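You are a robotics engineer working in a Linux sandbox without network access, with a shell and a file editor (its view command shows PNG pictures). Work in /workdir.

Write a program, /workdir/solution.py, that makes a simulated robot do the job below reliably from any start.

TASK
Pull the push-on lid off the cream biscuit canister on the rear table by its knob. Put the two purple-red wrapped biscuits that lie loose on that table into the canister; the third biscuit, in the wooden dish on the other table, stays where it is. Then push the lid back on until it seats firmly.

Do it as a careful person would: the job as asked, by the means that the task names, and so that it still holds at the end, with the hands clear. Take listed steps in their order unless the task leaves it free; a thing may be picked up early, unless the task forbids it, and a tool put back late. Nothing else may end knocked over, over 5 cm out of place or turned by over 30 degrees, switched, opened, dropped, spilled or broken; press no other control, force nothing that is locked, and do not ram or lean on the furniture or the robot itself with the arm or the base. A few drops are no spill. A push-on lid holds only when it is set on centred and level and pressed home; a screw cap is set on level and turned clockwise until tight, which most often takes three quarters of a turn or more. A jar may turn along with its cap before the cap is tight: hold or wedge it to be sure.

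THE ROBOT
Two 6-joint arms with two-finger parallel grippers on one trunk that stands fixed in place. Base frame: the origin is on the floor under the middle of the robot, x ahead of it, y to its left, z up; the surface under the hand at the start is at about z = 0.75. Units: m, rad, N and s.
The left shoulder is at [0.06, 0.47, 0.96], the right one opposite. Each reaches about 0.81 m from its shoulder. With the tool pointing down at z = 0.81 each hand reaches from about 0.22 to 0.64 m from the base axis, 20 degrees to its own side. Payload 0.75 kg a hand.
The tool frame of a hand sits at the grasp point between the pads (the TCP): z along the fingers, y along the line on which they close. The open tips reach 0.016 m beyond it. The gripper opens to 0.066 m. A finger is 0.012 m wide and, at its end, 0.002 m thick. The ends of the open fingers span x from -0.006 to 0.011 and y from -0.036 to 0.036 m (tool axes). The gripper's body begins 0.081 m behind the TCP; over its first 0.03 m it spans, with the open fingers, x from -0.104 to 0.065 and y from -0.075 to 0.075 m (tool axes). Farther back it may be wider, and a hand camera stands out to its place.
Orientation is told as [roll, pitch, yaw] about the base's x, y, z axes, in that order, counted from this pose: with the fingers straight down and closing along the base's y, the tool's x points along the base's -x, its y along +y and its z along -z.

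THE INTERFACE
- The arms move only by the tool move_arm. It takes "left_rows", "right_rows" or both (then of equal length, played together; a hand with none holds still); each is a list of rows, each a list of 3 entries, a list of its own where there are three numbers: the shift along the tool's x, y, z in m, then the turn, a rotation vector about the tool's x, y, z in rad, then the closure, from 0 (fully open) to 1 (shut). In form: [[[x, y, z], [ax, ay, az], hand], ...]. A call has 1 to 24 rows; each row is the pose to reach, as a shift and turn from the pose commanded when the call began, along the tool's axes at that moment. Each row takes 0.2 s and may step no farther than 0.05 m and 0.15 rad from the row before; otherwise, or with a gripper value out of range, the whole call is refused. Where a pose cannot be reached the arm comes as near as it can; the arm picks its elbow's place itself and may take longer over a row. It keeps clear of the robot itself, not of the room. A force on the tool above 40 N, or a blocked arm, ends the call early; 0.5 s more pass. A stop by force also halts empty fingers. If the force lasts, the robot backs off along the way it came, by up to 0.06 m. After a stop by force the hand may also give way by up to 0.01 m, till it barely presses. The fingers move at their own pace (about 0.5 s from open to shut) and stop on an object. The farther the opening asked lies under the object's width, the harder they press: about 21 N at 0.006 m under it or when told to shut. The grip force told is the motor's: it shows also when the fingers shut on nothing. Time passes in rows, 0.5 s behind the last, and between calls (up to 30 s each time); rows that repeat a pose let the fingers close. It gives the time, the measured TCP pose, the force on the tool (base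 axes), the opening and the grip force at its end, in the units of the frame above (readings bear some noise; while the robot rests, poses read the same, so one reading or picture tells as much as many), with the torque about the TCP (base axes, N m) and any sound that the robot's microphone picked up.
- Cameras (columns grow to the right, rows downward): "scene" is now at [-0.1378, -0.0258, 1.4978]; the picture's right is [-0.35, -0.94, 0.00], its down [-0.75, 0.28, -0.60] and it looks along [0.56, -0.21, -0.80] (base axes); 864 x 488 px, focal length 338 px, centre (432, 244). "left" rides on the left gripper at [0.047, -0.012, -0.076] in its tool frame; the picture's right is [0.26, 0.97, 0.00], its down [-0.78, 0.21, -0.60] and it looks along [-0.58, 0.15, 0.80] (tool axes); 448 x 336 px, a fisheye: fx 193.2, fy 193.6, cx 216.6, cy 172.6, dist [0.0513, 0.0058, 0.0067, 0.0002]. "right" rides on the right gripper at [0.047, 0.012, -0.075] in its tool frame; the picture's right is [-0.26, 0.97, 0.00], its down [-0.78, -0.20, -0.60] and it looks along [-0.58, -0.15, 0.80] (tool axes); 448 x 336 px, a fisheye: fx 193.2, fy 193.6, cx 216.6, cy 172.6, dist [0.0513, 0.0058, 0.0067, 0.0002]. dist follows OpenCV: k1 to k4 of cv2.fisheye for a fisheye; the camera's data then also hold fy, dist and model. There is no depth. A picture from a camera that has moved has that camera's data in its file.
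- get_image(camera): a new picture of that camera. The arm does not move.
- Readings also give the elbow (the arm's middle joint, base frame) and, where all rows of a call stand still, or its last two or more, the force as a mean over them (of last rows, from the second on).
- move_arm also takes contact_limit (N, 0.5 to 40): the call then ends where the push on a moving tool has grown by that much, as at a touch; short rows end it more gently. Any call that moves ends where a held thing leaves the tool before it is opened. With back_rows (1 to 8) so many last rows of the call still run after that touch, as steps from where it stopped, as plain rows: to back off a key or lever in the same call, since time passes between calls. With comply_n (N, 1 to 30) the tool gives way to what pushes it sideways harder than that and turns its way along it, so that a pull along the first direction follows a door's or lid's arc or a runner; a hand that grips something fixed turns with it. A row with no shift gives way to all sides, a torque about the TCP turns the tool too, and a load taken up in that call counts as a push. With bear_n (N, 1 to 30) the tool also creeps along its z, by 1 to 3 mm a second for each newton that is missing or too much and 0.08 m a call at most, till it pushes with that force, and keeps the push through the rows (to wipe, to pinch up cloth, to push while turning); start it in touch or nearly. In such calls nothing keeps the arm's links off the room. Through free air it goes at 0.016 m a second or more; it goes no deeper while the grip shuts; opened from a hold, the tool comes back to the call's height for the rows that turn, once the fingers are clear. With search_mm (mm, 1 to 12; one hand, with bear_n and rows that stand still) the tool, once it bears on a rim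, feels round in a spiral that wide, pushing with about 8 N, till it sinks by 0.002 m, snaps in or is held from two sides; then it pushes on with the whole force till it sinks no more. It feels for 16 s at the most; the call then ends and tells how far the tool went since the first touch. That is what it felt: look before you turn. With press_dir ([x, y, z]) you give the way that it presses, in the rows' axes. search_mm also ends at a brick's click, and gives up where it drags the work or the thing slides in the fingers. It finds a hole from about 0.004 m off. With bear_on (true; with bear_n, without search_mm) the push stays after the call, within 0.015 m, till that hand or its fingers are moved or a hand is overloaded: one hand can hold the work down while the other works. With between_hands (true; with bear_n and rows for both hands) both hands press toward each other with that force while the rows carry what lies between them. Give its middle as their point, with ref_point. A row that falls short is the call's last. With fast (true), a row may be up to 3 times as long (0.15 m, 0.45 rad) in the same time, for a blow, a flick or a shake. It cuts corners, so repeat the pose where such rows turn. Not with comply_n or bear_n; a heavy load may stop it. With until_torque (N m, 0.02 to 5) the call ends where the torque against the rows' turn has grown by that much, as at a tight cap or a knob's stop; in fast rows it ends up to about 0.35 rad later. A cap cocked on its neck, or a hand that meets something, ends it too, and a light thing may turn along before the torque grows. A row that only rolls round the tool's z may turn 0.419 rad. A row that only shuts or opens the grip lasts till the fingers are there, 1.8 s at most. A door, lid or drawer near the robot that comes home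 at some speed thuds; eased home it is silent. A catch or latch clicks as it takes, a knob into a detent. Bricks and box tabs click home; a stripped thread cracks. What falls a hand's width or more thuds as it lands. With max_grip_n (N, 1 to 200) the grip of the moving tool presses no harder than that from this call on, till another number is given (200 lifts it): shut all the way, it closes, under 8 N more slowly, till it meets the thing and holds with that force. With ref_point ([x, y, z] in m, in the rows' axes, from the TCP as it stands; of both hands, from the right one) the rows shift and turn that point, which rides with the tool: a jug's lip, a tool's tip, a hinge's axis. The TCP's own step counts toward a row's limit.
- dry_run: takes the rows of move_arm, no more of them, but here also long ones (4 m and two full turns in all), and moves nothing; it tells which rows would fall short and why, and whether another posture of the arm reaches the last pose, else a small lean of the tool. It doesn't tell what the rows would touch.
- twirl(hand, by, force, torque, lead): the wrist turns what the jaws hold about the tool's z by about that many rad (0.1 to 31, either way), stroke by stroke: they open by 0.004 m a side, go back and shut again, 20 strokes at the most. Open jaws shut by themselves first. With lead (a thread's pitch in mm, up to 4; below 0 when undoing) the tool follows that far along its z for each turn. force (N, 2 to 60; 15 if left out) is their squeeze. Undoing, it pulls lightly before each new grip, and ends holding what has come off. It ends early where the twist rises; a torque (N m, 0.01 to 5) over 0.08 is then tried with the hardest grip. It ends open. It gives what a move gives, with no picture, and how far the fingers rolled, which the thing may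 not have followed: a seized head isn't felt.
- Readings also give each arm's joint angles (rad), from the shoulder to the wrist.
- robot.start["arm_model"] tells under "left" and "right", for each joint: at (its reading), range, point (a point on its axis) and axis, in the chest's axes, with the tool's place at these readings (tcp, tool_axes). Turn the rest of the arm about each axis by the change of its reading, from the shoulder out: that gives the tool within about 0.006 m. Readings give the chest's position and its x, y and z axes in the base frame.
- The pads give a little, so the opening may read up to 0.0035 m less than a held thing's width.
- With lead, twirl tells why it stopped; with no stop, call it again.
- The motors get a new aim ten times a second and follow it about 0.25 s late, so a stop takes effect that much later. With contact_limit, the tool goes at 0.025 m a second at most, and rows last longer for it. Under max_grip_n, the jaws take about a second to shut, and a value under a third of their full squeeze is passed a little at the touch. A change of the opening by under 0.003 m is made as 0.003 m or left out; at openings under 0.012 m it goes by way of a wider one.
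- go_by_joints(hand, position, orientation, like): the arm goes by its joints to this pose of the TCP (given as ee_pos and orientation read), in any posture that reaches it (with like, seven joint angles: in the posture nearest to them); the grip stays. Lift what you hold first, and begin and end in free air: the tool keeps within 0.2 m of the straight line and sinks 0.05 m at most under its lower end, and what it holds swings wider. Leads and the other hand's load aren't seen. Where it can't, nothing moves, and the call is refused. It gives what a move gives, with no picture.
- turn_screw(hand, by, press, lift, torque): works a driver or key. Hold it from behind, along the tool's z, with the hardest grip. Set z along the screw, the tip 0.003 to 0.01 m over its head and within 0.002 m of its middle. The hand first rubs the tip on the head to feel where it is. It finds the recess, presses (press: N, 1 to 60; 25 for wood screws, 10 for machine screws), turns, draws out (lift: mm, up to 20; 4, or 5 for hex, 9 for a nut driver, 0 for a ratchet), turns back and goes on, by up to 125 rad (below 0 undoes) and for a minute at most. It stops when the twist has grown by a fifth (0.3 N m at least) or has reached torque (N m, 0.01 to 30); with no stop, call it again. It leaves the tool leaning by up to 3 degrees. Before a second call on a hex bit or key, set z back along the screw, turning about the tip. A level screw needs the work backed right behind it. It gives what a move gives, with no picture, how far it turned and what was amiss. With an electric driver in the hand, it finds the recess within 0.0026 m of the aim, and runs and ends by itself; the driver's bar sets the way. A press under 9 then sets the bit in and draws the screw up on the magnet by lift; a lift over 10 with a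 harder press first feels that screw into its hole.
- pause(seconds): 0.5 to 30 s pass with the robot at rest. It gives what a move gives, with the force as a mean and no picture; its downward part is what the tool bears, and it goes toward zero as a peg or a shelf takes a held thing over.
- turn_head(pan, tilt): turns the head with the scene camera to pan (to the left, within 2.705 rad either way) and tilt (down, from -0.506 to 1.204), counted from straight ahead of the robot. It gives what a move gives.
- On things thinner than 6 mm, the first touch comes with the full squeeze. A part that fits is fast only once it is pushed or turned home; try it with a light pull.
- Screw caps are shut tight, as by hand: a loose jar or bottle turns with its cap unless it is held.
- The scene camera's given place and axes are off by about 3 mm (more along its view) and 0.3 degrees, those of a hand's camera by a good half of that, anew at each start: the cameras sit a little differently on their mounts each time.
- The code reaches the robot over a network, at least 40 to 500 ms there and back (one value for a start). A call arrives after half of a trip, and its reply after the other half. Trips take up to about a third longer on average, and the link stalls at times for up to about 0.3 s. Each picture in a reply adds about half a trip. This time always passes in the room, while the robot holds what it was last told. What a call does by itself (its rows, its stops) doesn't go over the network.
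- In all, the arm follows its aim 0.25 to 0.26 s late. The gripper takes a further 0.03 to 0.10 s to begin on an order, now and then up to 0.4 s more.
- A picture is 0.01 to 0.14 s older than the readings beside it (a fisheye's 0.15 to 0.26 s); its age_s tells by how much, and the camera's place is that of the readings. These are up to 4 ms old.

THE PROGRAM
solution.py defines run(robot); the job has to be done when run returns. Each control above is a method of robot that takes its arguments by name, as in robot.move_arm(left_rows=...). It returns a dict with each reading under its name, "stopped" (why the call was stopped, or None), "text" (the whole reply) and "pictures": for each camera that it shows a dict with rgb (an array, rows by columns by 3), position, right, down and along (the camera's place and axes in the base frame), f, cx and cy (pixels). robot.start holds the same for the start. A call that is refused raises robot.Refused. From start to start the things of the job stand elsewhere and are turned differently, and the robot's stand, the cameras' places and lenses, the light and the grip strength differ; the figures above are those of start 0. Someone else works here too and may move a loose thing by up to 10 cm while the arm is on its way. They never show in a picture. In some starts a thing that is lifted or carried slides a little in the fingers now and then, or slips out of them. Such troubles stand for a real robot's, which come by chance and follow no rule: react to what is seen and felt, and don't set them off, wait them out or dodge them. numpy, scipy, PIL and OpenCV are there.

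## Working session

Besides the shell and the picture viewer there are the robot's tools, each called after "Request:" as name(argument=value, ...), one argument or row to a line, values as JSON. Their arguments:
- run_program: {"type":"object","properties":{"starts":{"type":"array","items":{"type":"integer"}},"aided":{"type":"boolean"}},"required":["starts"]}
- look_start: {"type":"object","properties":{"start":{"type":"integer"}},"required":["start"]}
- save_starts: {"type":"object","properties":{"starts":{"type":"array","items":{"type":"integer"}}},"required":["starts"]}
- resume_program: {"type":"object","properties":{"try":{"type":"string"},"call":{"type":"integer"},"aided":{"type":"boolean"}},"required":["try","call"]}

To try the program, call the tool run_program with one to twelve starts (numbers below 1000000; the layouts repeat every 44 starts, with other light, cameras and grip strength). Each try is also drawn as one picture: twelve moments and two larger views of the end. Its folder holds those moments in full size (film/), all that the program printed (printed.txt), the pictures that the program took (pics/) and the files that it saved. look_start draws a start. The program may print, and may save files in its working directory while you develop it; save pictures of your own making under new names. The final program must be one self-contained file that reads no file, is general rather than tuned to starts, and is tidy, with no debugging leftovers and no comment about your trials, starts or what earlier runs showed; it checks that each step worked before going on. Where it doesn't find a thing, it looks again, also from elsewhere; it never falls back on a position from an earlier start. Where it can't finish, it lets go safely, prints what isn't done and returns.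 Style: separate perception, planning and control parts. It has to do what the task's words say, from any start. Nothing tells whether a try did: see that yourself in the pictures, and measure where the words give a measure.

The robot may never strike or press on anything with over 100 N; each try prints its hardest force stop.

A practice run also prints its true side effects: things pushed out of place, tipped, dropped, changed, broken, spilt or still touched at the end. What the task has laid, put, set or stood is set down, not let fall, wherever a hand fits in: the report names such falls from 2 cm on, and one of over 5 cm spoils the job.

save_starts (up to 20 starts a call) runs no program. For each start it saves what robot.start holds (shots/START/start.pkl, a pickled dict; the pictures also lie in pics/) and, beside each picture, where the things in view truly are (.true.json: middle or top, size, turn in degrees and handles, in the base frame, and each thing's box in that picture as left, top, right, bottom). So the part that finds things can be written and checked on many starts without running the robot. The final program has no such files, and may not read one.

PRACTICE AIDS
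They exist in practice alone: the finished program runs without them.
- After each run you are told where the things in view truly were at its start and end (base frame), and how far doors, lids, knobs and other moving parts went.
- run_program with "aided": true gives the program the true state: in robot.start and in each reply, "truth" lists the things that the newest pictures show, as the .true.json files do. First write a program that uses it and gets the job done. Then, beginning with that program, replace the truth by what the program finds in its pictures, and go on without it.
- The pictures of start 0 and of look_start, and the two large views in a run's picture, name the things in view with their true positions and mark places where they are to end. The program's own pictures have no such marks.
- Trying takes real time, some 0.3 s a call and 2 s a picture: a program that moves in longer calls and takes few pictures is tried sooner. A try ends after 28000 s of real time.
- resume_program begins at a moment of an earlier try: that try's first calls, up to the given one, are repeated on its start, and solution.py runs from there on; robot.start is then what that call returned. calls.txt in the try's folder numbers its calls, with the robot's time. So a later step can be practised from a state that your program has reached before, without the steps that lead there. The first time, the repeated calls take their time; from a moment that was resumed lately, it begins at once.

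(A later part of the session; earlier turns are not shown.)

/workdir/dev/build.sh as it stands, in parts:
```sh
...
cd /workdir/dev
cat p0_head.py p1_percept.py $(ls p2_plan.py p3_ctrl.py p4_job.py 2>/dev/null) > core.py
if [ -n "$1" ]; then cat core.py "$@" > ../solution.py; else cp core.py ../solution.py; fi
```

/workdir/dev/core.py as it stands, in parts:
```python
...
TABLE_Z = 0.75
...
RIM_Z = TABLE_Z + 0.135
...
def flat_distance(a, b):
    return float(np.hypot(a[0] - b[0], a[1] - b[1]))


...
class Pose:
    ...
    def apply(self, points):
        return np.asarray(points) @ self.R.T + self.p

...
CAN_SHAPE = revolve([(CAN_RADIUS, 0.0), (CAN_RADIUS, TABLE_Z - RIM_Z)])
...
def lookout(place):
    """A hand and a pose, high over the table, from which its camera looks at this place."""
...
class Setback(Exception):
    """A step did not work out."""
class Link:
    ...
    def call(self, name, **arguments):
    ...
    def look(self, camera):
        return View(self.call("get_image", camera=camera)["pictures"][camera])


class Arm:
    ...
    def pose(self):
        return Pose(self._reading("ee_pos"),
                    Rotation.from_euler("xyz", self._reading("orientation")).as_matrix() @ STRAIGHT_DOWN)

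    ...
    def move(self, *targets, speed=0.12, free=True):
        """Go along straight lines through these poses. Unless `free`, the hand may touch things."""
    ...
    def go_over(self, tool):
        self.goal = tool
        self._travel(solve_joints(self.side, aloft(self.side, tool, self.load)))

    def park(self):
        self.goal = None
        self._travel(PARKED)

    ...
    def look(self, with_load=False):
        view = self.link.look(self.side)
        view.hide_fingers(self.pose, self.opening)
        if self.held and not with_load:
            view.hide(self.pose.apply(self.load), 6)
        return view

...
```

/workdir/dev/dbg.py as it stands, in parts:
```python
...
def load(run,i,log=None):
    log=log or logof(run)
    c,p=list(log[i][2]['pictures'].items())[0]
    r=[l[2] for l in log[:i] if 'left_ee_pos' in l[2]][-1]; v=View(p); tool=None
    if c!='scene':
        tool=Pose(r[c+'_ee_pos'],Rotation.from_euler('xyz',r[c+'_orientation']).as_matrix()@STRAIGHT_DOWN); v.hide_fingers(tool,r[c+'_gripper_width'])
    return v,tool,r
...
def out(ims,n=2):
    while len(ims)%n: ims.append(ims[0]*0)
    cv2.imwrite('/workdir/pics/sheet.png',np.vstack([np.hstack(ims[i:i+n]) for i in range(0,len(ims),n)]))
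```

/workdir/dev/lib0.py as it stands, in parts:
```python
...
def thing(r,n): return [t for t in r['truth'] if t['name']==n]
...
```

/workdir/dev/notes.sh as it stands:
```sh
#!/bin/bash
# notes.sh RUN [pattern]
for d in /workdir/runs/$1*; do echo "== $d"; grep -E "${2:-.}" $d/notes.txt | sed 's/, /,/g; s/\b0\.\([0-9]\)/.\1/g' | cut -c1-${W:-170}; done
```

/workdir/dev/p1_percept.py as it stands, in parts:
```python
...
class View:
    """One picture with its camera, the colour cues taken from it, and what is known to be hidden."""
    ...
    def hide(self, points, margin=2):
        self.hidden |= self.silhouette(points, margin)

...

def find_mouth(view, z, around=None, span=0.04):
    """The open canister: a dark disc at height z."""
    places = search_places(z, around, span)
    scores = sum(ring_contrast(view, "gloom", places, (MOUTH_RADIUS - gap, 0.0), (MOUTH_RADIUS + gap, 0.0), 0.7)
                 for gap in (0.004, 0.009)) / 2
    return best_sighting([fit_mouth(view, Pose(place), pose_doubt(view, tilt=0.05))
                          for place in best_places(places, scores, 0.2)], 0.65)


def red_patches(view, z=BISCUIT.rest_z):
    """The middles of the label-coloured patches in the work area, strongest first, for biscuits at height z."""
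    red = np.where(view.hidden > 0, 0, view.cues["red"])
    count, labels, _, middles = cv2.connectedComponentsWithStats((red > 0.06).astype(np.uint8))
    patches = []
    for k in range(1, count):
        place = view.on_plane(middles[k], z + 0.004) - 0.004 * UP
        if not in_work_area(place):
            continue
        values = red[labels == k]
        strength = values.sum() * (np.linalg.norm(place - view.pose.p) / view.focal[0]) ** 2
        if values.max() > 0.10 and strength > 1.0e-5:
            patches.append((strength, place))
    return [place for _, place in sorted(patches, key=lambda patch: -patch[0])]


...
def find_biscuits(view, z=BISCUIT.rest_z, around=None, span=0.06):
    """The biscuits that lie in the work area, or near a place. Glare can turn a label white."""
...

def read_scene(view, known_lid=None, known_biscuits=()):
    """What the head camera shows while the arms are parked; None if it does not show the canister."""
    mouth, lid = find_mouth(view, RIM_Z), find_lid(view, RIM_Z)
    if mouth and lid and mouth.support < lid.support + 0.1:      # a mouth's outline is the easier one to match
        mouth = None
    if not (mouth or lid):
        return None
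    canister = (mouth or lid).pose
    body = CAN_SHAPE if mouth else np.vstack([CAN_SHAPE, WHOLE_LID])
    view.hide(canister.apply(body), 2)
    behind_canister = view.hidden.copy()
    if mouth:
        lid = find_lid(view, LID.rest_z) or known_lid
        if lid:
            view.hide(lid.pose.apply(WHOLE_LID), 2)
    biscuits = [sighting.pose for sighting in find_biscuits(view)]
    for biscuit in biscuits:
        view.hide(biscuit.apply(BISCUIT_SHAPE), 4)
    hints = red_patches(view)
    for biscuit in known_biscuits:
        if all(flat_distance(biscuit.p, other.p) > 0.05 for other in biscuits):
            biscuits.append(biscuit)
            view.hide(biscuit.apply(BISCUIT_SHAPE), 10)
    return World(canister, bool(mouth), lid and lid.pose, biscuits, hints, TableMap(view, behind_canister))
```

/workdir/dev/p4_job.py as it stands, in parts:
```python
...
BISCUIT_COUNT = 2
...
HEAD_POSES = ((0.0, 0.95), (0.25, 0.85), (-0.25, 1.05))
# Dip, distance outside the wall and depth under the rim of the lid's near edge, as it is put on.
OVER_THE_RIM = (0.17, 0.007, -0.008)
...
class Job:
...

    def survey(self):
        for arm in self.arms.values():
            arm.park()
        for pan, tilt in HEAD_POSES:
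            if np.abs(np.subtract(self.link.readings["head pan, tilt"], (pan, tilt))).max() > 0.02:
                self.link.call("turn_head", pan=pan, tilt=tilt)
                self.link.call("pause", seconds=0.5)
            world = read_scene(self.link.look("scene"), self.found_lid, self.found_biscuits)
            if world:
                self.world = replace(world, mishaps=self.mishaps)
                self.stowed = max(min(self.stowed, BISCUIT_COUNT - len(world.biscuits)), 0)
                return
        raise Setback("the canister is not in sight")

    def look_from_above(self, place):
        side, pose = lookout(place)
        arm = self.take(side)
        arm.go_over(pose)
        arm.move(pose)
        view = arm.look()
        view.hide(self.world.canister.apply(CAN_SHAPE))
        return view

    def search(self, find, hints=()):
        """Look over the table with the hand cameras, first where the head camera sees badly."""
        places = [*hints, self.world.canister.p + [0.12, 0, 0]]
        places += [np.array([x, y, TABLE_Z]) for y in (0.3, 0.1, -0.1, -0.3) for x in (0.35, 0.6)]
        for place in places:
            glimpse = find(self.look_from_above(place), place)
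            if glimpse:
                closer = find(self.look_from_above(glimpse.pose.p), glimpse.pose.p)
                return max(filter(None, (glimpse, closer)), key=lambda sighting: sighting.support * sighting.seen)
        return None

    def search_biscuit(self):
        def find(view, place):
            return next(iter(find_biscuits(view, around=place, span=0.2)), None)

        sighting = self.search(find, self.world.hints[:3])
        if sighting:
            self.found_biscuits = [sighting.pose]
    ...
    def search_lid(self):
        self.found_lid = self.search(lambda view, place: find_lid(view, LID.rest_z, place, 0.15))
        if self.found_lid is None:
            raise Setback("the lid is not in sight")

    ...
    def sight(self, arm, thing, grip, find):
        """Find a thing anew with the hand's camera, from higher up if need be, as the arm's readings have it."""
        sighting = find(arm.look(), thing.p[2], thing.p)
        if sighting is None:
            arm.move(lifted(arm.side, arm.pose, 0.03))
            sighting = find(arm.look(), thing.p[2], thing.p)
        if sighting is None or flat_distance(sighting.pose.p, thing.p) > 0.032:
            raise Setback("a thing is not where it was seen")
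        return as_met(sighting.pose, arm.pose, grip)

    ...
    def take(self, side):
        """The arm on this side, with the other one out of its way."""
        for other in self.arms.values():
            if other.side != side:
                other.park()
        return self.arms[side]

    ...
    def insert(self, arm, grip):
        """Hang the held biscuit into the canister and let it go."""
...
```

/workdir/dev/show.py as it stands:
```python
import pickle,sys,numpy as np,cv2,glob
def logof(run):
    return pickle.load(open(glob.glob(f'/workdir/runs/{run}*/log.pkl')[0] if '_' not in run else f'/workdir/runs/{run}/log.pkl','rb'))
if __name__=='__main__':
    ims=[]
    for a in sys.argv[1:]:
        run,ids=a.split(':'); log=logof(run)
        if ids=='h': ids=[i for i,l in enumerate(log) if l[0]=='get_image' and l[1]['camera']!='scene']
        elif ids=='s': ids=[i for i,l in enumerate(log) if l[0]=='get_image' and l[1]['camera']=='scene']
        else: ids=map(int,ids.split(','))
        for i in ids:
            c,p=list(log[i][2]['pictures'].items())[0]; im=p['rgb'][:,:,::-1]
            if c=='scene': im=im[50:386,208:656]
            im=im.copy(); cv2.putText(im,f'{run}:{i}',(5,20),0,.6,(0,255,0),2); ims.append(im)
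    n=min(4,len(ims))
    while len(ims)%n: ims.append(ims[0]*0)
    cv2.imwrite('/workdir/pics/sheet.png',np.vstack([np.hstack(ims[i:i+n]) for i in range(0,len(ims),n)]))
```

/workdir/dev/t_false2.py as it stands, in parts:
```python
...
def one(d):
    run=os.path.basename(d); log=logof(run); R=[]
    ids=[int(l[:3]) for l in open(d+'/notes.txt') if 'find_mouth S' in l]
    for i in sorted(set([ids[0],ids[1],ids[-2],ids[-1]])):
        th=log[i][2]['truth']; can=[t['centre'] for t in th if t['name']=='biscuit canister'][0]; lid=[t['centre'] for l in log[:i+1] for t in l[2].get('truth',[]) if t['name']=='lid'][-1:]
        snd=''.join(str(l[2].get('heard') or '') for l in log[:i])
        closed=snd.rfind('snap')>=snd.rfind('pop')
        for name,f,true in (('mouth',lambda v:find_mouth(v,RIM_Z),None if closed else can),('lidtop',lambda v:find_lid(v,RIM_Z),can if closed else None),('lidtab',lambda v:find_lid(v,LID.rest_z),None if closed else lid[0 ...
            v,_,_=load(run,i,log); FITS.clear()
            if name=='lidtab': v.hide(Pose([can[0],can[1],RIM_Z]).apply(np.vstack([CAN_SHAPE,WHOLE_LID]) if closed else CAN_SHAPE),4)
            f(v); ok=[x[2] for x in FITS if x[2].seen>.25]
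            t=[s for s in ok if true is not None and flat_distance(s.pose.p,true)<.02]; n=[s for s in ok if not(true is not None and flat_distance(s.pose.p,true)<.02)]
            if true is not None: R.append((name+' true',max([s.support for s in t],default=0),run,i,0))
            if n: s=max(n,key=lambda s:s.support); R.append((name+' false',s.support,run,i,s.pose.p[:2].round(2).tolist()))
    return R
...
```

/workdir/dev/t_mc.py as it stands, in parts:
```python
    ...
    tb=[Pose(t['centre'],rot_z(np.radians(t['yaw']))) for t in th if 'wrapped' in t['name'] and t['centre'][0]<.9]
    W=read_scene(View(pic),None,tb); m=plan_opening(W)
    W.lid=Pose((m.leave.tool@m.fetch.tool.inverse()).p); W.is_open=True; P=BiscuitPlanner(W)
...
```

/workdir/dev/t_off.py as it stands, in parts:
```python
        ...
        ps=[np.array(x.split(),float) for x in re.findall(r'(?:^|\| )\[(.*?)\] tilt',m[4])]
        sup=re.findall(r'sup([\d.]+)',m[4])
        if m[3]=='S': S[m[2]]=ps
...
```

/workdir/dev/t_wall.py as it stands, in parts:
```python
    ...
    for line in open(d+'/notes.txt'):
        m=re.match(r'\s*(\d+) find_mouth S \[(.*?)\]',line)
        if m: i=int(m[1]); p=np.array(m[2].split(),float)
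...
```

View /workdir/runs/025_start70/film.png

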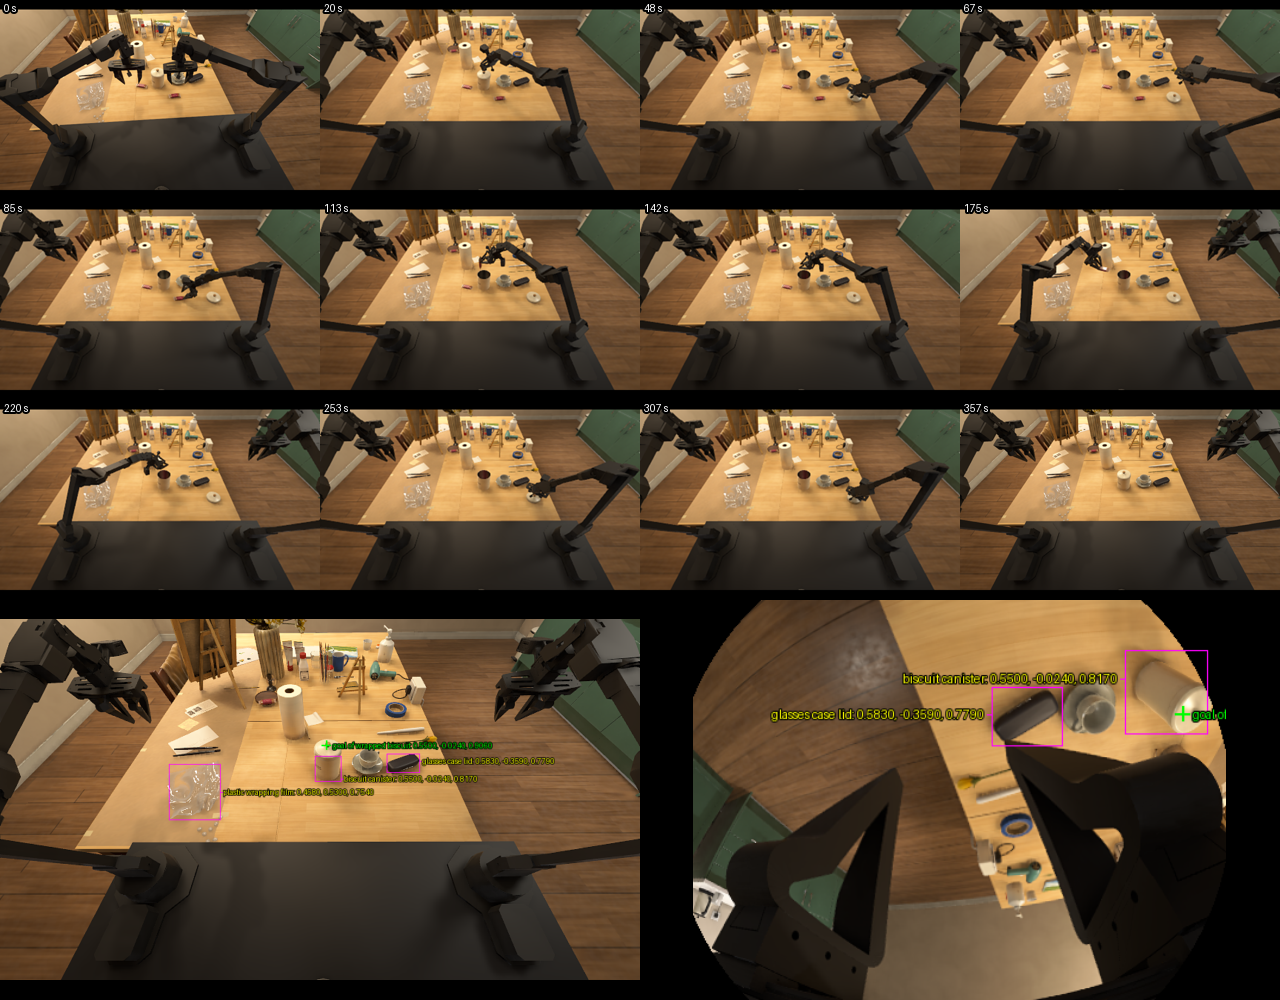

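```bash
cd /workdir/dev; python3 - <<'EOF'
def sub(f, a, b):
    s=open(f).read(); assert s.count(a)==1,(f,a,s.count(a)); open(f,'w').write(s.replace(a,b))
sub('p4_job.py','''        if sighting is None or flat_distance(sighting.pose.p, thing.p) > 0.032:
''','''        leeway = 0.03 + 0.1 * np.linalg.norm(thing.p - arm.pose.p)      # for the error of the readings
        if sighting is None or flat_distance(sighting.pose.p, thing.p) > leeway:
''')
sub('p1_percept.py','def find_mouth(view, z, around=None, span=0.04):','def find_mouth(view, z, around=None, span=0.05):')
import glob,re,collections,numpy as np
S=collections.defaultdict(list)
for d in sorted(glob.glob('../runs/02[1-5]*')):
    L=open(d+'/notes.txt').read().split('\n')
    for k,l in enumerate(L):
        m=re.match(r' *(\d+) (find_lid|find_mouth|find_biscuits|fit_held_lid|fit_mouth_arc) (S |H )?(.*)',l)
        if not m: continue
        if m[4].strip() in('None',''):
            if m[3]=='H ': S[m[2]+' H none'].append((0,d[8:],m[1]))
            continue
        for part in m[4].split('|'):
            z=float(re.search(r'\[(.*?)\]',part)[1].split()[2]); sup=float(re.search(r'sup([\d.]+)',part)[1])
            S[f"{m[2]} {m[3] or ''}{'hi' if z>.83 else 'lo'}"].append((sup,d[8:],m[1]))
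for k,v in sorted(S.items()):
    v.sort(); print(k,len(v),np.percentile([x[0] for x in v],[1,5,50]).round(2),v[:5])
EOF
```

```text
find_biscuits H lo 355 [0.76 0.81 0.99] [(0.58, '023_start51', '37'), (0.66, '024_start61', '79'), (0.75, '021_start16', '43'), (0.75, '021_start20', '94'), (0.76, '021_start15', '43')]
find_biscuits H none 11 [0. 0. 0.] [(0, '023_start45', '168'), (0, '023_start45', '71'), (0, '023_start46', '52'), (0, '023_start46', '54'), (0, '023_start49', '39')]
find_biscuits S lo 333 [0.81 0.91 1.  ] [(0.75, '025_start68', '40'), (0.75, '025_start68', '7'), (0.8, '024_start58', '36'), (0.81, '022_start25', '99'), (0.81, '024_start58', '7')]
find_lid H hi 112 [0.65 0.76 0.88] [(0.62, '021_start6', '13'), (0.65, '025_start75', '13'), (0.69, '023_start46', '21'), (0.7, '021_start19', '13'), (0.72, '024_start63', '13')]
find_lid H lo 125 [0.72 0.85 0.93] [(0.64, '023_start49', '283'), (0.72, '023_start48', '126'), (0.72, '023_start48', '142'), (0.82, '022_start31', '152'), (0.82, '023_start49', '255')]
find_lid H none 21 [0. 0. 0.] [(0, '021_start6', '235'), (0, '022_start50', '14'), (0, '022_start50', '180'), (0, '023_start44', '11'), (0, '023_start44', '13')]
find_lid S hi 115 [0.77 0.82 0.92] [(0.74, '025_start75', '7'), (0.77, '025_start75', '176'), (0.78, '022_start29', '209'), (0.8, '024_start64', '147'), (0.8, '025_start68', '7')]
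find_lid S lo 214 [0.86 0.91 0.96] [(0.85, '024_start62', '35'), (0.85, '024_start62', '86'), (0.86, '024_start62', '70'), (0.87, '024_start62', '147'), (0.88, '024_start62', '111')]
find_mouth H hi 237 [0.88 0.92 1.  ] [(0.88, '021_start10', '51'), (0.88, '021_start10', '90'), (0.88, '025_start74', '81'), (0.89, '022_start30', '151'), (0.89, '022_start30', '87')]
find_mouth S hi 268 [0.94 1.   1.  ] [(0.72, '023_start49', '280'), (0.72, '023_start49', '285'), (0.94, '023_start44', '88'), (0.94, '023_start44', '93'), (0.96, '023_start46', '178')]
fit_held_lid hi 57 [0.56 0.61 0.76] [(0.54, '025_start75', '160'), (0.57, '021_start13', '134'), (0.59, '022_start23', '131'), (0.61, '021_start11', '133'), (0.61, '025_start70', '158')]
fit_mouth_arc hi 48 [0.67 0.69 0.96] [(0.67, '025_start73', '128'), (0.67, '025_start73', '63'), (0.69, '024_start55', '100'), (0.69, '024_start59', '102'), (0.72, '024_start56', '98')]
```

```bash
cd /workdir/dev; cp -r /workdir/dev /tmp/dev_backup_025 2>/dev/null; cat d_fake.py; python3 - <<'EOF'
def sub(f, a, b):
    s=open(f).read(); assert s.count(a)==1,(f,a,s.count(a)); open(f,'w').write(s.replace(a,b))
sub('p1_percept.py','''def red_patches(view''','''def find_canister(view, around=None, span=0.05, least=0.67):
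    """The canister's open mouth or its seated lid, whichever shows; the other one is None."""
    mouth, lid = find_mouth(view, RIM_Z, around, span), find_lid(view, RIM_Z, around, span, least)
    if mouth and lid and mouth.support < lid.support + 0.1:      # a mouth's outline is the easier one to match
        return None, lid
    return (mouth, None) if mouth else (None, lid)


def red_patches(view''')
sub('p1_percept.py','''def read_scene(view, known_lid=None, known_biscuits=()):
    """What the head camera shows while the arms are parked; None if it does not show the canister."""
    mouth, lid = find_mouth(view, RIM_Z), find_lid(view, RIM_Z)
    if mouth and lid and mouth.support < lid.support + 0.1:      # a mouth's outline is the easier one to match
        mouth = None
''','''def read_scene(view, known_canister=None, known_lid=None, known_biscuits=()):
    """What the head camera shows while the arms are parked; None if it does not show the canister.

    The known things are those that a hand camera has found.
    """
    mouth, lid = find_canister(view, known_canister.pose.p, least=0.4) if known_canister else find_canister(view)
''')
sub('p4_job.py','''    def survey(self):
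        for arm in self.arms.values():
            arm.park()
        for pan, tilt in HEAD_POSES:
            if np.abs(np.subtract(self.link.readings["head pan, tilt"], (pan, tilt))).max() > 0.02:
                self.link.call("turn_head", pan=pan, tilt=tilt)
                self.link.call("pause", seconds=0.5)
            world = read_scene(self.link.look("scene"), self.found_lid, self.found_biscuits)
            if world:
                self.world = replace(world, mishaps=self.mishaps)
                self.stowed = max(min(self.stowed, BISCUIT_COUNT - len(world.biscuits)), 0)
                return
        raise Setback("the canister is not in sight")

    def look_from_above(self, place):
        side, pose = lookout(place)
        arm = self.take(side)
        arm.go_over(pose)
        arm.move(pose)
        view = arm.look()
        view.hide(self.world.canister.apply(CAN_SHAPE))
        return view

    def search(self, find, hints=()):
        """Look over the table with the hand cameras, first where the head camera sees badly."""
        places = [*hints, self.world.canister.p + [0.12, 0, 0]]
        places += [np.array([x, y, TABLE_Z]) for y in (0.3, 0.1, -0.1, -0.3) for x in (0.35, 0.6)]
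        for place in places:
            glimpse = find(self.look_from_above(place), place)
            if glimpse:
                closer = find(self.look_from_above(glimpse.pose.p), glimpse.pose.p)
                return max(filter(None, (glimpse, closer)), key=lambda sighting: sighting.support * sighting.seen)
        return None

    def search_biscuit(self):
        def find(view, place):
            return next(iter(find_biscuits(view, around=place, span=0.2)), None)

        sighting = self.search(find, self.world.hints[:3])
        if sighting:
''','''    def look_round(self, found_canister=None):
        """What the head camera shows of the table; the head turns if it does not see the canister."""
        for arm in self.arms.values():
            arm.park()
        for pan, tilt in HEAD_POSES:
            if np.abs(np.subtract(self.link.readings["head pan, tilt"], (pan, tilt))).max() > 0.02:
                self.link.call("turn_head", pan=pan, tilt=tilt)
                self.link.call("pause", seconds=0.5)
            world = read_scene(self.link.look("scene"), found_canister, self.found_lid, self.found_biscuits)
            if world:
                return world
        return None

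    def survey(self):
        world = self.look_round() or self.look_round(self.search_canister())
        if world is None:
            raise Setback("the canister is not in sight")
        self.world = replace(world, mishaps=self.mishaps)
        self.stowed = max(min(self.stowed, BISCUIT_COUNT - len(world.biscuits)), 0)

    def look_from_above(self, place):
        side, pose = lookout(place)
        arm = self.take(side)
        arm.go_over(pose)
        arm.move(pose)
        return arm.look()

    def search(self, find, hints=()):
        """Look over the table with the hand cameras, first at these places."""
        for place in [*hints, *SEARCH_PLACES]:
            glimpse = find(self.look_from_above(place), place)
            if glimpse:
                closer = find(self.look_from_above(glimpse.pose.p), glimpse.pose.p)
                return max(filter(None, (glimpse, closer)), key=lambda sighting: sighting.support * sighting.seen)
        return None

    def search_canister(self):
        def find(view, place):
            mouth, lid = find_canister(view, place, 0.15)
            return mouth or lid

        return self.search(find)

    def search_table(self, find, hints=()):
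        """Search for a thing that lies on the table; the head camera cannot see behind the canister."""
        def find_outside(view, place):
            view.hide(self.world.canister.apply(CAN_SHAPE))
            return find(view, place)

        return self.search(find_outside, [*hints, self.world.canister.p + [0.12, 0, 0]])

    def search_biscuit(self):
        def find(view, place):
            return next(iter(find_biscuits(view, around=place, span=0.2)), None)

        sighting = self.search_table(find, self.world.hints[:3])
        if sighting:
''')
sub('p4_job.py','self.found_lid = self.search(lambda','self.found_lid = self.search_table(lambda')
sub('p4_job.py','''# Dip, distance outside''','''SEARCH_PLACES = [np.array([x, y, TABLE_Z]) for y in (0.3, 0.1, -0.1, -0.3) for x in (0.35, 0.6)]
# Dip, distance outside''')
for f in ('t_plan.py','t_mc.py'):
    s=open(f).read().replace('read_scene(View(pic),None,tb)','read_scene(View(pic),None,None,tb)'); open(f,'w').write(s)
EOF
cat > d_blind.py <<'EOF'
_fl = find_lid
def find_lid(view, z, around=None, span=0.04, least=0.67):
    if view.fisheye is None and around is None and z > .8: return None
    return _fl(view, z, around, span, least)
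EOF
./build.sh dwrap.py d_blind.py;  awk 'length>120{print FILENAME": "FNR": "length}' p?_*.py; python3 -c "import sys; sys.path.insert(0,'..'); import solution"
```

```text
# ---------------- faked disturbances ----------------
_rs = read_scene
FAKE = dict(rng=None, done=set())
def read_scene(view, known_lid=None, known_biscuits=()):
    if FAKE['rng'] is None:
        seed = int(abs(ROBOT.start['left_ee_pos'][0]) * 1e4 + abs(ROBOT.start['right_ee_pos'][1]) * 1e4)
        FAKE['rng'] = np.random.default_rng(seed); FAKE['mode'] = seed % 2
        print('mode', FAKE['mode'])
    rng = FAKE['rng']
    if FAKE['mode'] == 1:
        g = globals(); fb, fl = g['find_biscuits'], g['find_lid']
        g['find_biscuits'] = lambda v, *a, **k: []
        g['find_lid'] = lambda v, z, *a, **k: fl(v, z, *a, **k) if z > .8 else None
        rp = g['red_patches']
        if rng.random() < .5: g['red_patches'] = lambda *a: []
        try: return _rs(view, known_lid, known_biscuits)
        finally: g['find_biscuits'], g['find_lid'], g['red_patches'] = fb, fl, rp
    w = _rs(view, known_lid, known_biscuits)
    key = (w.is_open, len(w.biscuits))
    if key not in FAKE['done']:
        FAKE['done'].add(key)
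        d = heading(rng.uniform(0, 6.28)) * rng.uniform(.02, .1)
        what = 'can' if not w.is_open or rng.random() < .4 else 'bis' if w.biscuits else 'lid'
        note('FAKE', what, mm(d))
        if what == 'can':
            w.canister = w.canister.shifted(d)
            if not w.is_open: w.lid = w.lid.shifted(d)
        elif what == 'lid': w.lid = w.lid.shifted(d)
        else: w.biscuits = [b.shifted(d) @ Pose([0, 0, 0], rot_z(rng.normal() * .3)) for b in w.biscuits]
    return w
```

Request:
run_program(
  starts=[88,98,100,105,110,119],
  aided=true,
)

```text
start 88: the program ran to its end; ended at 35 s after 18 calls; force stops 0; side effects: none; picture: runs/026_start88/film.png
truly, at the start (base frame, m): biscuit canister middle [0.333, 0.039, 0.817], turned 61.0 degrees; wrapped biscuit middle [0.313, -0.195, 0.758], turned -47.0 degrees; wrapped biscuit middle [0.356, 0.191, 0.758], turned -179.0 degrees; lid middle [0.333, 0.039, 0.893], turned 61.0 degrees; coffee cup middle [0.453, -0.133, 0.783], turned -55.0 degrees; saucer middle [0.446, -0.123, 0.76], turned 90.0 degrees; glasses case lid middle [0.438, -0.278, 0.779], turned to -0.0 degrees (shut 0.0, open 95.0); glasses case middle [0.438, -0.278, 0.759], turned 114.0 degrees; glass pebble middle [0.226, 0.335, 0.753], turned -110.0 degrees
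truly, at the end (base frame, m): biscuit canister middle [0.333, 0.039, 0.817], turned 61.0 degrees; wrapped biscuit middle [0.313, -0.195, 0.758], turned -47.0 degrees; wrapped biscuit middle [0.356, 0.191, 0.758], turned -179.0 degrees; plastic wrapping film middle [0.458, 0.48, 0.754], its own corners [[0.619, 0.426, 0.758], [0.542, 0.63, 0.754], [0.304, 0.524, 0.762], [0.375, 0.371, 0.782]], 90% lying open; glasses case lid middle [0.438, -0.278, 0.779], turned to -0.0 degrees (shut 0.0, open 95.0); glasses case middle [0.438, -0.278, 0.759], turned 114.0 degrees
truly, parts that move: glasses case lid turns from 0 (shut) to 95 (open) degrees: -0 at the start, -0 to -0 on the way, -0 at the end
Setback: no way was found to take a biscuit.
Setback: no way was found to take a biscuit.
Setback: no way was found to take a biscuit.
Setback: no way was found to take a biscuit.
Setback: no way was found to take a biscuit.
Setback: no way was found to take a biscuit.
Setback: no way was found to take a biscuit.
Setback: no way was found to take a biscuit.
Setback: no way was found to take a biscuit.
Setback: no way was found to take a biscuit.
Setback: no way was found to take a biscuit.
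Setback: no way was found to take a biscuit.
Not done: 2 of the biscuits did not get into the canister, and the lid has not been pushed home over both biscuits.
END unseen bis[0.333, 0.039, 0.817]t0 wra[0.313, -0.195, 0.758]t0 wra[0.356, 0.191, 0.758]t0 [[0.313, -0.195, 0.758], [0.356, 0.191, 0.758]]

start 98: the program ran to its end; ended at 346 s after 221 calls; force stops 0; side effects: none; picture: runs/026_start98/film.png
truly, at the start (base frame, m): biscuit canister middle [0.457, 0.255, 0.817], turned -69.0 degrees; wrapped biscuit middle [0.374, 0.027, 0.758], turned -73.0 degrees; wrapped biscuit middle [0.4, 0.379, 0.758], turned 30.0 degrees; lid middle [0.457, 0.255, 0.893], turned -69.0 degrees; glasses case lid middle [0.583, -0.169, 0.779], turned to -0.0 degrees (shut 0.0, open 95.0); silk tulip middle [0.745, -0.413, 0.762], turned -88.0 degrees
truly, at the end (base frame, m): biscuit canister middle [0.454, 0.255, 0.817], turned -72.0 degrees; lid middle [0.454, 0.255, 0.893], turned -67.0 degrees; plastic wrapping film middle [0.458, 0.53, 0.754], its own corners [[0.62, 0.476, 0.757], [0.542, 0.68, 0.75], [0.301, 0.576, 0.759], [0.376, 0.413, 0.78]], 93% lying open; glass pebble middle [0.319, 0.389, 0.753], turned 90.0 degrees
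truly, parts that move: glasses case lid turns from 0 (shut) to 95 (open) degrees: -0 at the start, -0 to -0 on the way, -0 at the end
Setback: the left hand does not hold what it should.
Setback: the left hand does not hold what it should.
Done: both biscuits are in the canister, and the lid has snapped home.
END lid[0. 0. 0.] t0 can[0.454, 0.255, 0.817] t0 [[0.454, 0.255, 0.771]]

start 100: the program ran to its end; ended at 483 s after 284 calls; force stops 0; side effects: none; picture: runs/026_start100/film.png
truly, at the start (base frame, m): biscuit canister middle [0.621, -0.115, 0.817], turned -179.0 degrees; wrapped biscuit middle [0.454, -0.284, 0.758], turned -11.0 degrees; wrapped biscuit middle [0.593, 0.098, 0.758], turned 139.0 degrees; lid middle [0.621, -0.115, 0.893], turned -179.0 degrees
truly, at the end (base frame, m): biscuit canister middle [0.621, -0.114, 0.817], turned -179.0 degrees; glass pebble middle [0.419, 0.339, 0.753], turned 90.0 degrees; plastic wrapping film middle [0.558, 0.48, 0.754], its own corners [[0.72, 0.426, 0.758], [0.642, 0.629, 0.754], [0.404, 0.524, 0.762], [0.475, 0.371, 0.782]], 90% lying open
truly, parts that move: glasses case lid turns from 0 (shut) to 95 (open) degrees: -0 at the start, -0 to -0 on the way, -0 at the end
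Setback: the biscuit does not hang in the canister.
Done: both biscuits are in the canister, and the lid has snapped home.
END unseen bis[0.621, -0.114, 0.817]t0 []

start 105: the program ran to its end; ended at 801 s after 532 calls; force stops 0; side effects: none; picture: runs/026_start105/film.png
truly, at the start (base frame, m): biscuit canister middle [0.573, 0.008, 0.817], turned 18.0 degrees; wrapped biscuit middle [0.422, -0.157, 0.758], turned -164.0 degrees; wrapped biscuit middle [0.64, 0.189, 0.758], turned -122.0 degrees; lid middle [0.573, 0.008, 0.893], turned 18.0 degrees
truly, at the end (base frame, m): biscuit canister middle [0.573, 0.008, 0.817], turned 18.0 degrees; wrapped biscuit middle [0.422, -0.157, 0.758], turned -164.0 degrees; wrapped biscuit middle [0.64, 0.189, 0.758], turned -122.0 degrees; glass pebble middle [0.419, 0.339, 0.753], turned 90.0 degrees; plastic wrapping film middle [0.558, 0.48, 0.754], its own corners [[0.72, 0.426, 0.758], [0.642, 0.629, 0.754], [0.404, 0.524, 0.762], [0.475, 0.371, 0.782]], 90% lying open
truly, parts that move: glasses case lid turns from 0 (shut) to 95 (open) degrees: -0 at the start, -0 to -0 on the way, -0 at the end
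Setback: the canister is not in sight.
Setback: the canister is not in sight.
Setback: the canister is not in sight.
Setback: the canister is not in sight.
Setback: the canister is not in sight.
Setback: the canister is not in sight.
Setback: the canister is not in sight.
Setback: the canister is not in sight.
Setback: the canister is not in sight.
Setback: the canister is not in sight.
Setback: the canister is not in sight.
Setback: the canister is not in sight.
Not done: 2 of the biscuits did not get into the canister, and the lid has not been pushed home over both biscuits.
END unseen bis[0.573, 0.008, 0.817]t0 wra[0.422, -0.157, 0.758]t0 wra[0.64, 0.189, 0.758]t0 [[0.422, -0.157, 0.758], [0.64, 0.189, 0.758]]

start 110: the program ran to its end; ended at 748 s after 532 calls; force stops 0; side effects: none; picture: runs/026_start110/film.png
truly, at the start (base frame, m): biscuit canister middle [0.333, -0.033, 0.817], turned 81.0 degrees; wrapped biscuit middle [0.299, -0.299, 0.758], turned 49.0 degrees; wrapped biscuit middle [0.491, 0.002, 0.758], turned 27.0 degrees; lid middle [0.333, -0.033, 0.893], turned 81.0 degrees; coffee cup middle [0.598, -0.25, 0.783], turned -55.0 degrees; glasses case lid middle [0.583, -0.395, 0.779], turned to -0.0 degrees (shut 0.0, open 95.0); saucer middle [0.591, -0.24, 0.76], turned 90.0 degrees; glasses case middle [0.583, -0.395, 0.759], turned 114.0 degrees
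truly, at the end (base frame, m): biscuit canister middle [0.333, -0.033, 0.817], turned 81.0 degrees; wrapped biscuit middle [0.299, -0.299, 0.758], turned 49.0 degrees; wrapped biscuit middle [0.491, 0.002, 0.758], turned 27.0 degrees; plastic wrapping film middle [0.458, 0.43, 0.754], its own corners [[0.62, 0.376, 0.758], [0.542, 0.579, 0.754], [0.304, 0.474, 0.762], [0.375, 0.321, 0.782]], 90% lying open; glasses case lid middle [0.583, -0.395, 0.779], turned to -0.0 degrees (shut 0.0, open 95.0)
truly, parts that move: glasses case lid turns from 0 (shut) to 95 (open) degrees: -0 at the start, -0 to -0 on the way, -0 at the end
Setback: the canister is not in sight.
Setback: the canister is not in sight.
Setback: the canister is not in sight.
Setback: the canister is not in sight.
Setback: the canister is not in sight.
Setback: the canister is not in sight.
Setback: the canister is not in sight.
Setback: the canister is not in sight.
Setback: the canister is not in sight.
Setback: the canister is not in sight.
Setback: the canister is not in sight.
Setback: the canister is not in sight.
Not done: 2 of the biscuits did not get into the canister, and the lid has not been pushed home over both biscuits.
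END unseen bis[0.333, -0.033, 0.817]t0 wra[0.299, -0.299, 0.758]t0 wra[0.491, 0.002, 0.758]t0 [[0.299, -0.299, 0.758], [0.491, 0.002, 0.758]]

start 119: the program ran to its end; ended at 374 s after 218 calls; force stops 0; side effects: none; picture: runs/026_start119/film.png
truly, at the start (base frame, m): biscuit canister middle [0.483, 0.051, 0.817], turned 19.0 degrees; wrapped biscuit middle [0.388, -0.171, 0.758], turned 142.0 degrees; wrapped biscuit middle [0.488, 0.188, 0.758], turned 86.0 degrees; lid middle [0.483, 0.051, 0.893], turned 19.0 degrees
truly, at the end (base frame, m): biscuit canister middle [0.482, 0.051, 0.817], turned 19.0 degrees; plastic wrapping film middle [0.508, 0.43, 0.754], its own corners [[0.67, 0.376, 0.758], [0.592, 0.579, 0.754], [0.354, 0.474, 0.762], [0.425, 0.321, 0.782]], 90% lying open
truly, parts that move: glasses case lid turns from 0 (shut) to 95 (open) degrees: -0 at the start, -0 to -0 on the way, -0 at the end
Done: both biscuits are in the canister, and the lid has snapped home.
END unseen bis[0.482, 0.051, 0.817]t0 []
```

```bash
cd /workdir/dev; W=150 ./notes.sh 026_start88 | head -8; W=150 ./notes.sh 026_start105 'find_|SETB' | head -30;  W=150 ./notes.sh 026_start110 'find_|SETB' | head -30; W=220 ./notes.sh 026_start100 | grep -B8 -A6 SETB; cat > /tmp/sh.py <<'EOF'
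import sys; sys.path.insert(0,'/workdir/dev')
from dbg import *
ims=[]
for run in ('026_start105','026_start110'):
    log=logof(run); idx=[i for i,l in enumerate(log) if l[0]=='get_image' and l[1]['camera']!='scene'][:8]
    for i in idx:
        v,tool,r=load(run,i,log); im=v.rgb[:,:,::-1].astype(np.uint8).copy(); cv2.putText(im,f'{run[-3:]} {i}',(5,20),0,.6,(0,255,0),2); ims.append(cv2.resize(im,None,fx=.75,fy=.75))
out(ims,4)
EOF
python3 /tmp/sh.py
```

```text
== /workdir/runs/026_start88
  0 > survey bis[.333,.039,.817]t0 lid[.333,.039,.893]t0 wra[.313,-.195,.758]t0 wra[.356,.191,.758]t0
  7 find_mouth S [ .7888 -.3696  .885 ] tilt[0. 0.] yaw0 sup0.72 seen1.00
  7 find_lid S None
  7 find_biscuits S [ .3086 -.1899  .758 ] tilt[0. 0.] yaw133 sup1.00 seen1.00 | [.3502 .1963 .758 ] tilt[0. 0.] yaw1 sup1.00 seen1.00
  7 SETBACK no way was found to take a biscuit
  7 > survey bis[.333,.039,.817]t0 wra[.313,-.195,.758]t0 wra[.356,.191,.758]t0
  8 find_mouth S [ .7888 -.3697  .885 ] tilt[0. 0.] yaw0 sup0.72 seen1.00
== /workdir/runs/026_start105
  7 find_mouth S None
 10 find_mouth S None
 13 find_mouth S None
 16 find_mouth H None
 16 find_lid H None
 19 find_mouth H None
 19 find_lid H None
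 22 find_mouth H None
 22 find_lid H None
 25 find_mouth H None
 25 find_lid H None
 29 find_mouth H None
 29 find_lid H None
 32 find_mouth H None
 32 find_lid H None
 35 find_mouth H None
 35 find_lid H None
 38 find_mouth H None
 38 find_lid H None
 42 find_mouth S None
 45 find_mouth S None
 48 find_mouth S None
 48 SETBACK the canister is not in sight
 51 find_mouth S None
 54 find_mouth S None
 57 find_mouth S None
 60 find_mouth H None
 60 find_lid H None
 63 find_mouth H None
== /workdir/runs/026_start110
  7 find_mouth S None
 10 find_mouth S None
 13 find_mouth S None
 16 find_mouth H None
 16 find_lid H None
 19 find_mouth H None
 19 find_lid H None
 22 find_mouth H None
 22 find_lid H None
 25 find_mouth H None
 25 find_lid H None
 29 find_mouth H None
 29 find_lid H None
 32 find_mouth H None
 32 find_lid H None
 35 find_mouth H None
 35 find_lid H None
 38 find_mouth H None
 38 find_lid H None
 42 find_mouth S None
 45 find_mouth S None
 48 find_mouth S None
 48 SETBACK the canister is not in sight
 51 find_mouth S None
 54 find_mouth S None
 57 find_mouth S None
 60 find_mouth H None
 60 find_lid H None
 63 find_mouth H None
 66 > pick_biscuit bis[.621,-.115,.817]t0 wra[.454,-.284,.758]t0 wra[.593,.098,.758]t0
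 71 find_biscuits H [ .456  -.2835  .7603] tilt[3.9 1.2] yaw172 sup1.00 seen1.00
 73 find_biscuits H [ .458  -.2819  .758 ] tilt[4.5 .7] yaw172 sup0.97 seen1.00
 76 grip .0331 bis[.621,-.115,.817]t0 lid[.377,-.044,.772]t0 wra[.454,-.284,.758]t0 wra[.593,.098,.758]t0
 77 > insert bis[.621,-.115,.817]t0 lid[.377,-.044,.772]t0 wra[.455,-.283,.787]t0 wra[.593,.098,.758]t0
 82 find_mouth H [ .6193 -.1094  .8836] tilt[-.6  2.6] yaw0 sup1.00 seen0.62
 91 lower True sunk [-2.8 -3.7 55.3] bis[.622,-.114,.818]t1 lid[.377,-.044,.772]t0 wra[.656,-.093,.92]t92 wra[.593,.098,.758]t0
 92 fit_mouth_arc [ .6229 -.1132  .8835] tilt[-.6  2.7] yaw0 sup1.00 seen0.32 d[ 5.  -9.6 -.7]
 92 SETBACK the biscuit does not hang in the canister
 92 > survey bis[.622,-.114,.818]t1 lid[.377,-.044,.772]t0 wra[.655,-.093,.921]t92 wra[.593,.098,.758]t0
 96 find_mouth S [ .6212 -.1127  .885 ] tilt[0. 0.] yaw0 sup1.00 seen1.00
 96 find_lid S [ .3765 -.0444  .764 ] tilt[0. 0.] yaw0 sup0.99 seen1.00
 96 find_biscuits S [.5918 .0972 .758 ] tilt[0. 0.] yaw139 sup0.91 seen1.00
 96 > set_aside bis[.621,-.114,.817]t0 wra[.404,-.471,1.12]t26 wra[.593,.098,.758]t0
 96 > put_down bis[.621,-.114,.817]t0 wra[.404,-.471,1.12]t26 wra[.593,.098,.758]t0
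```

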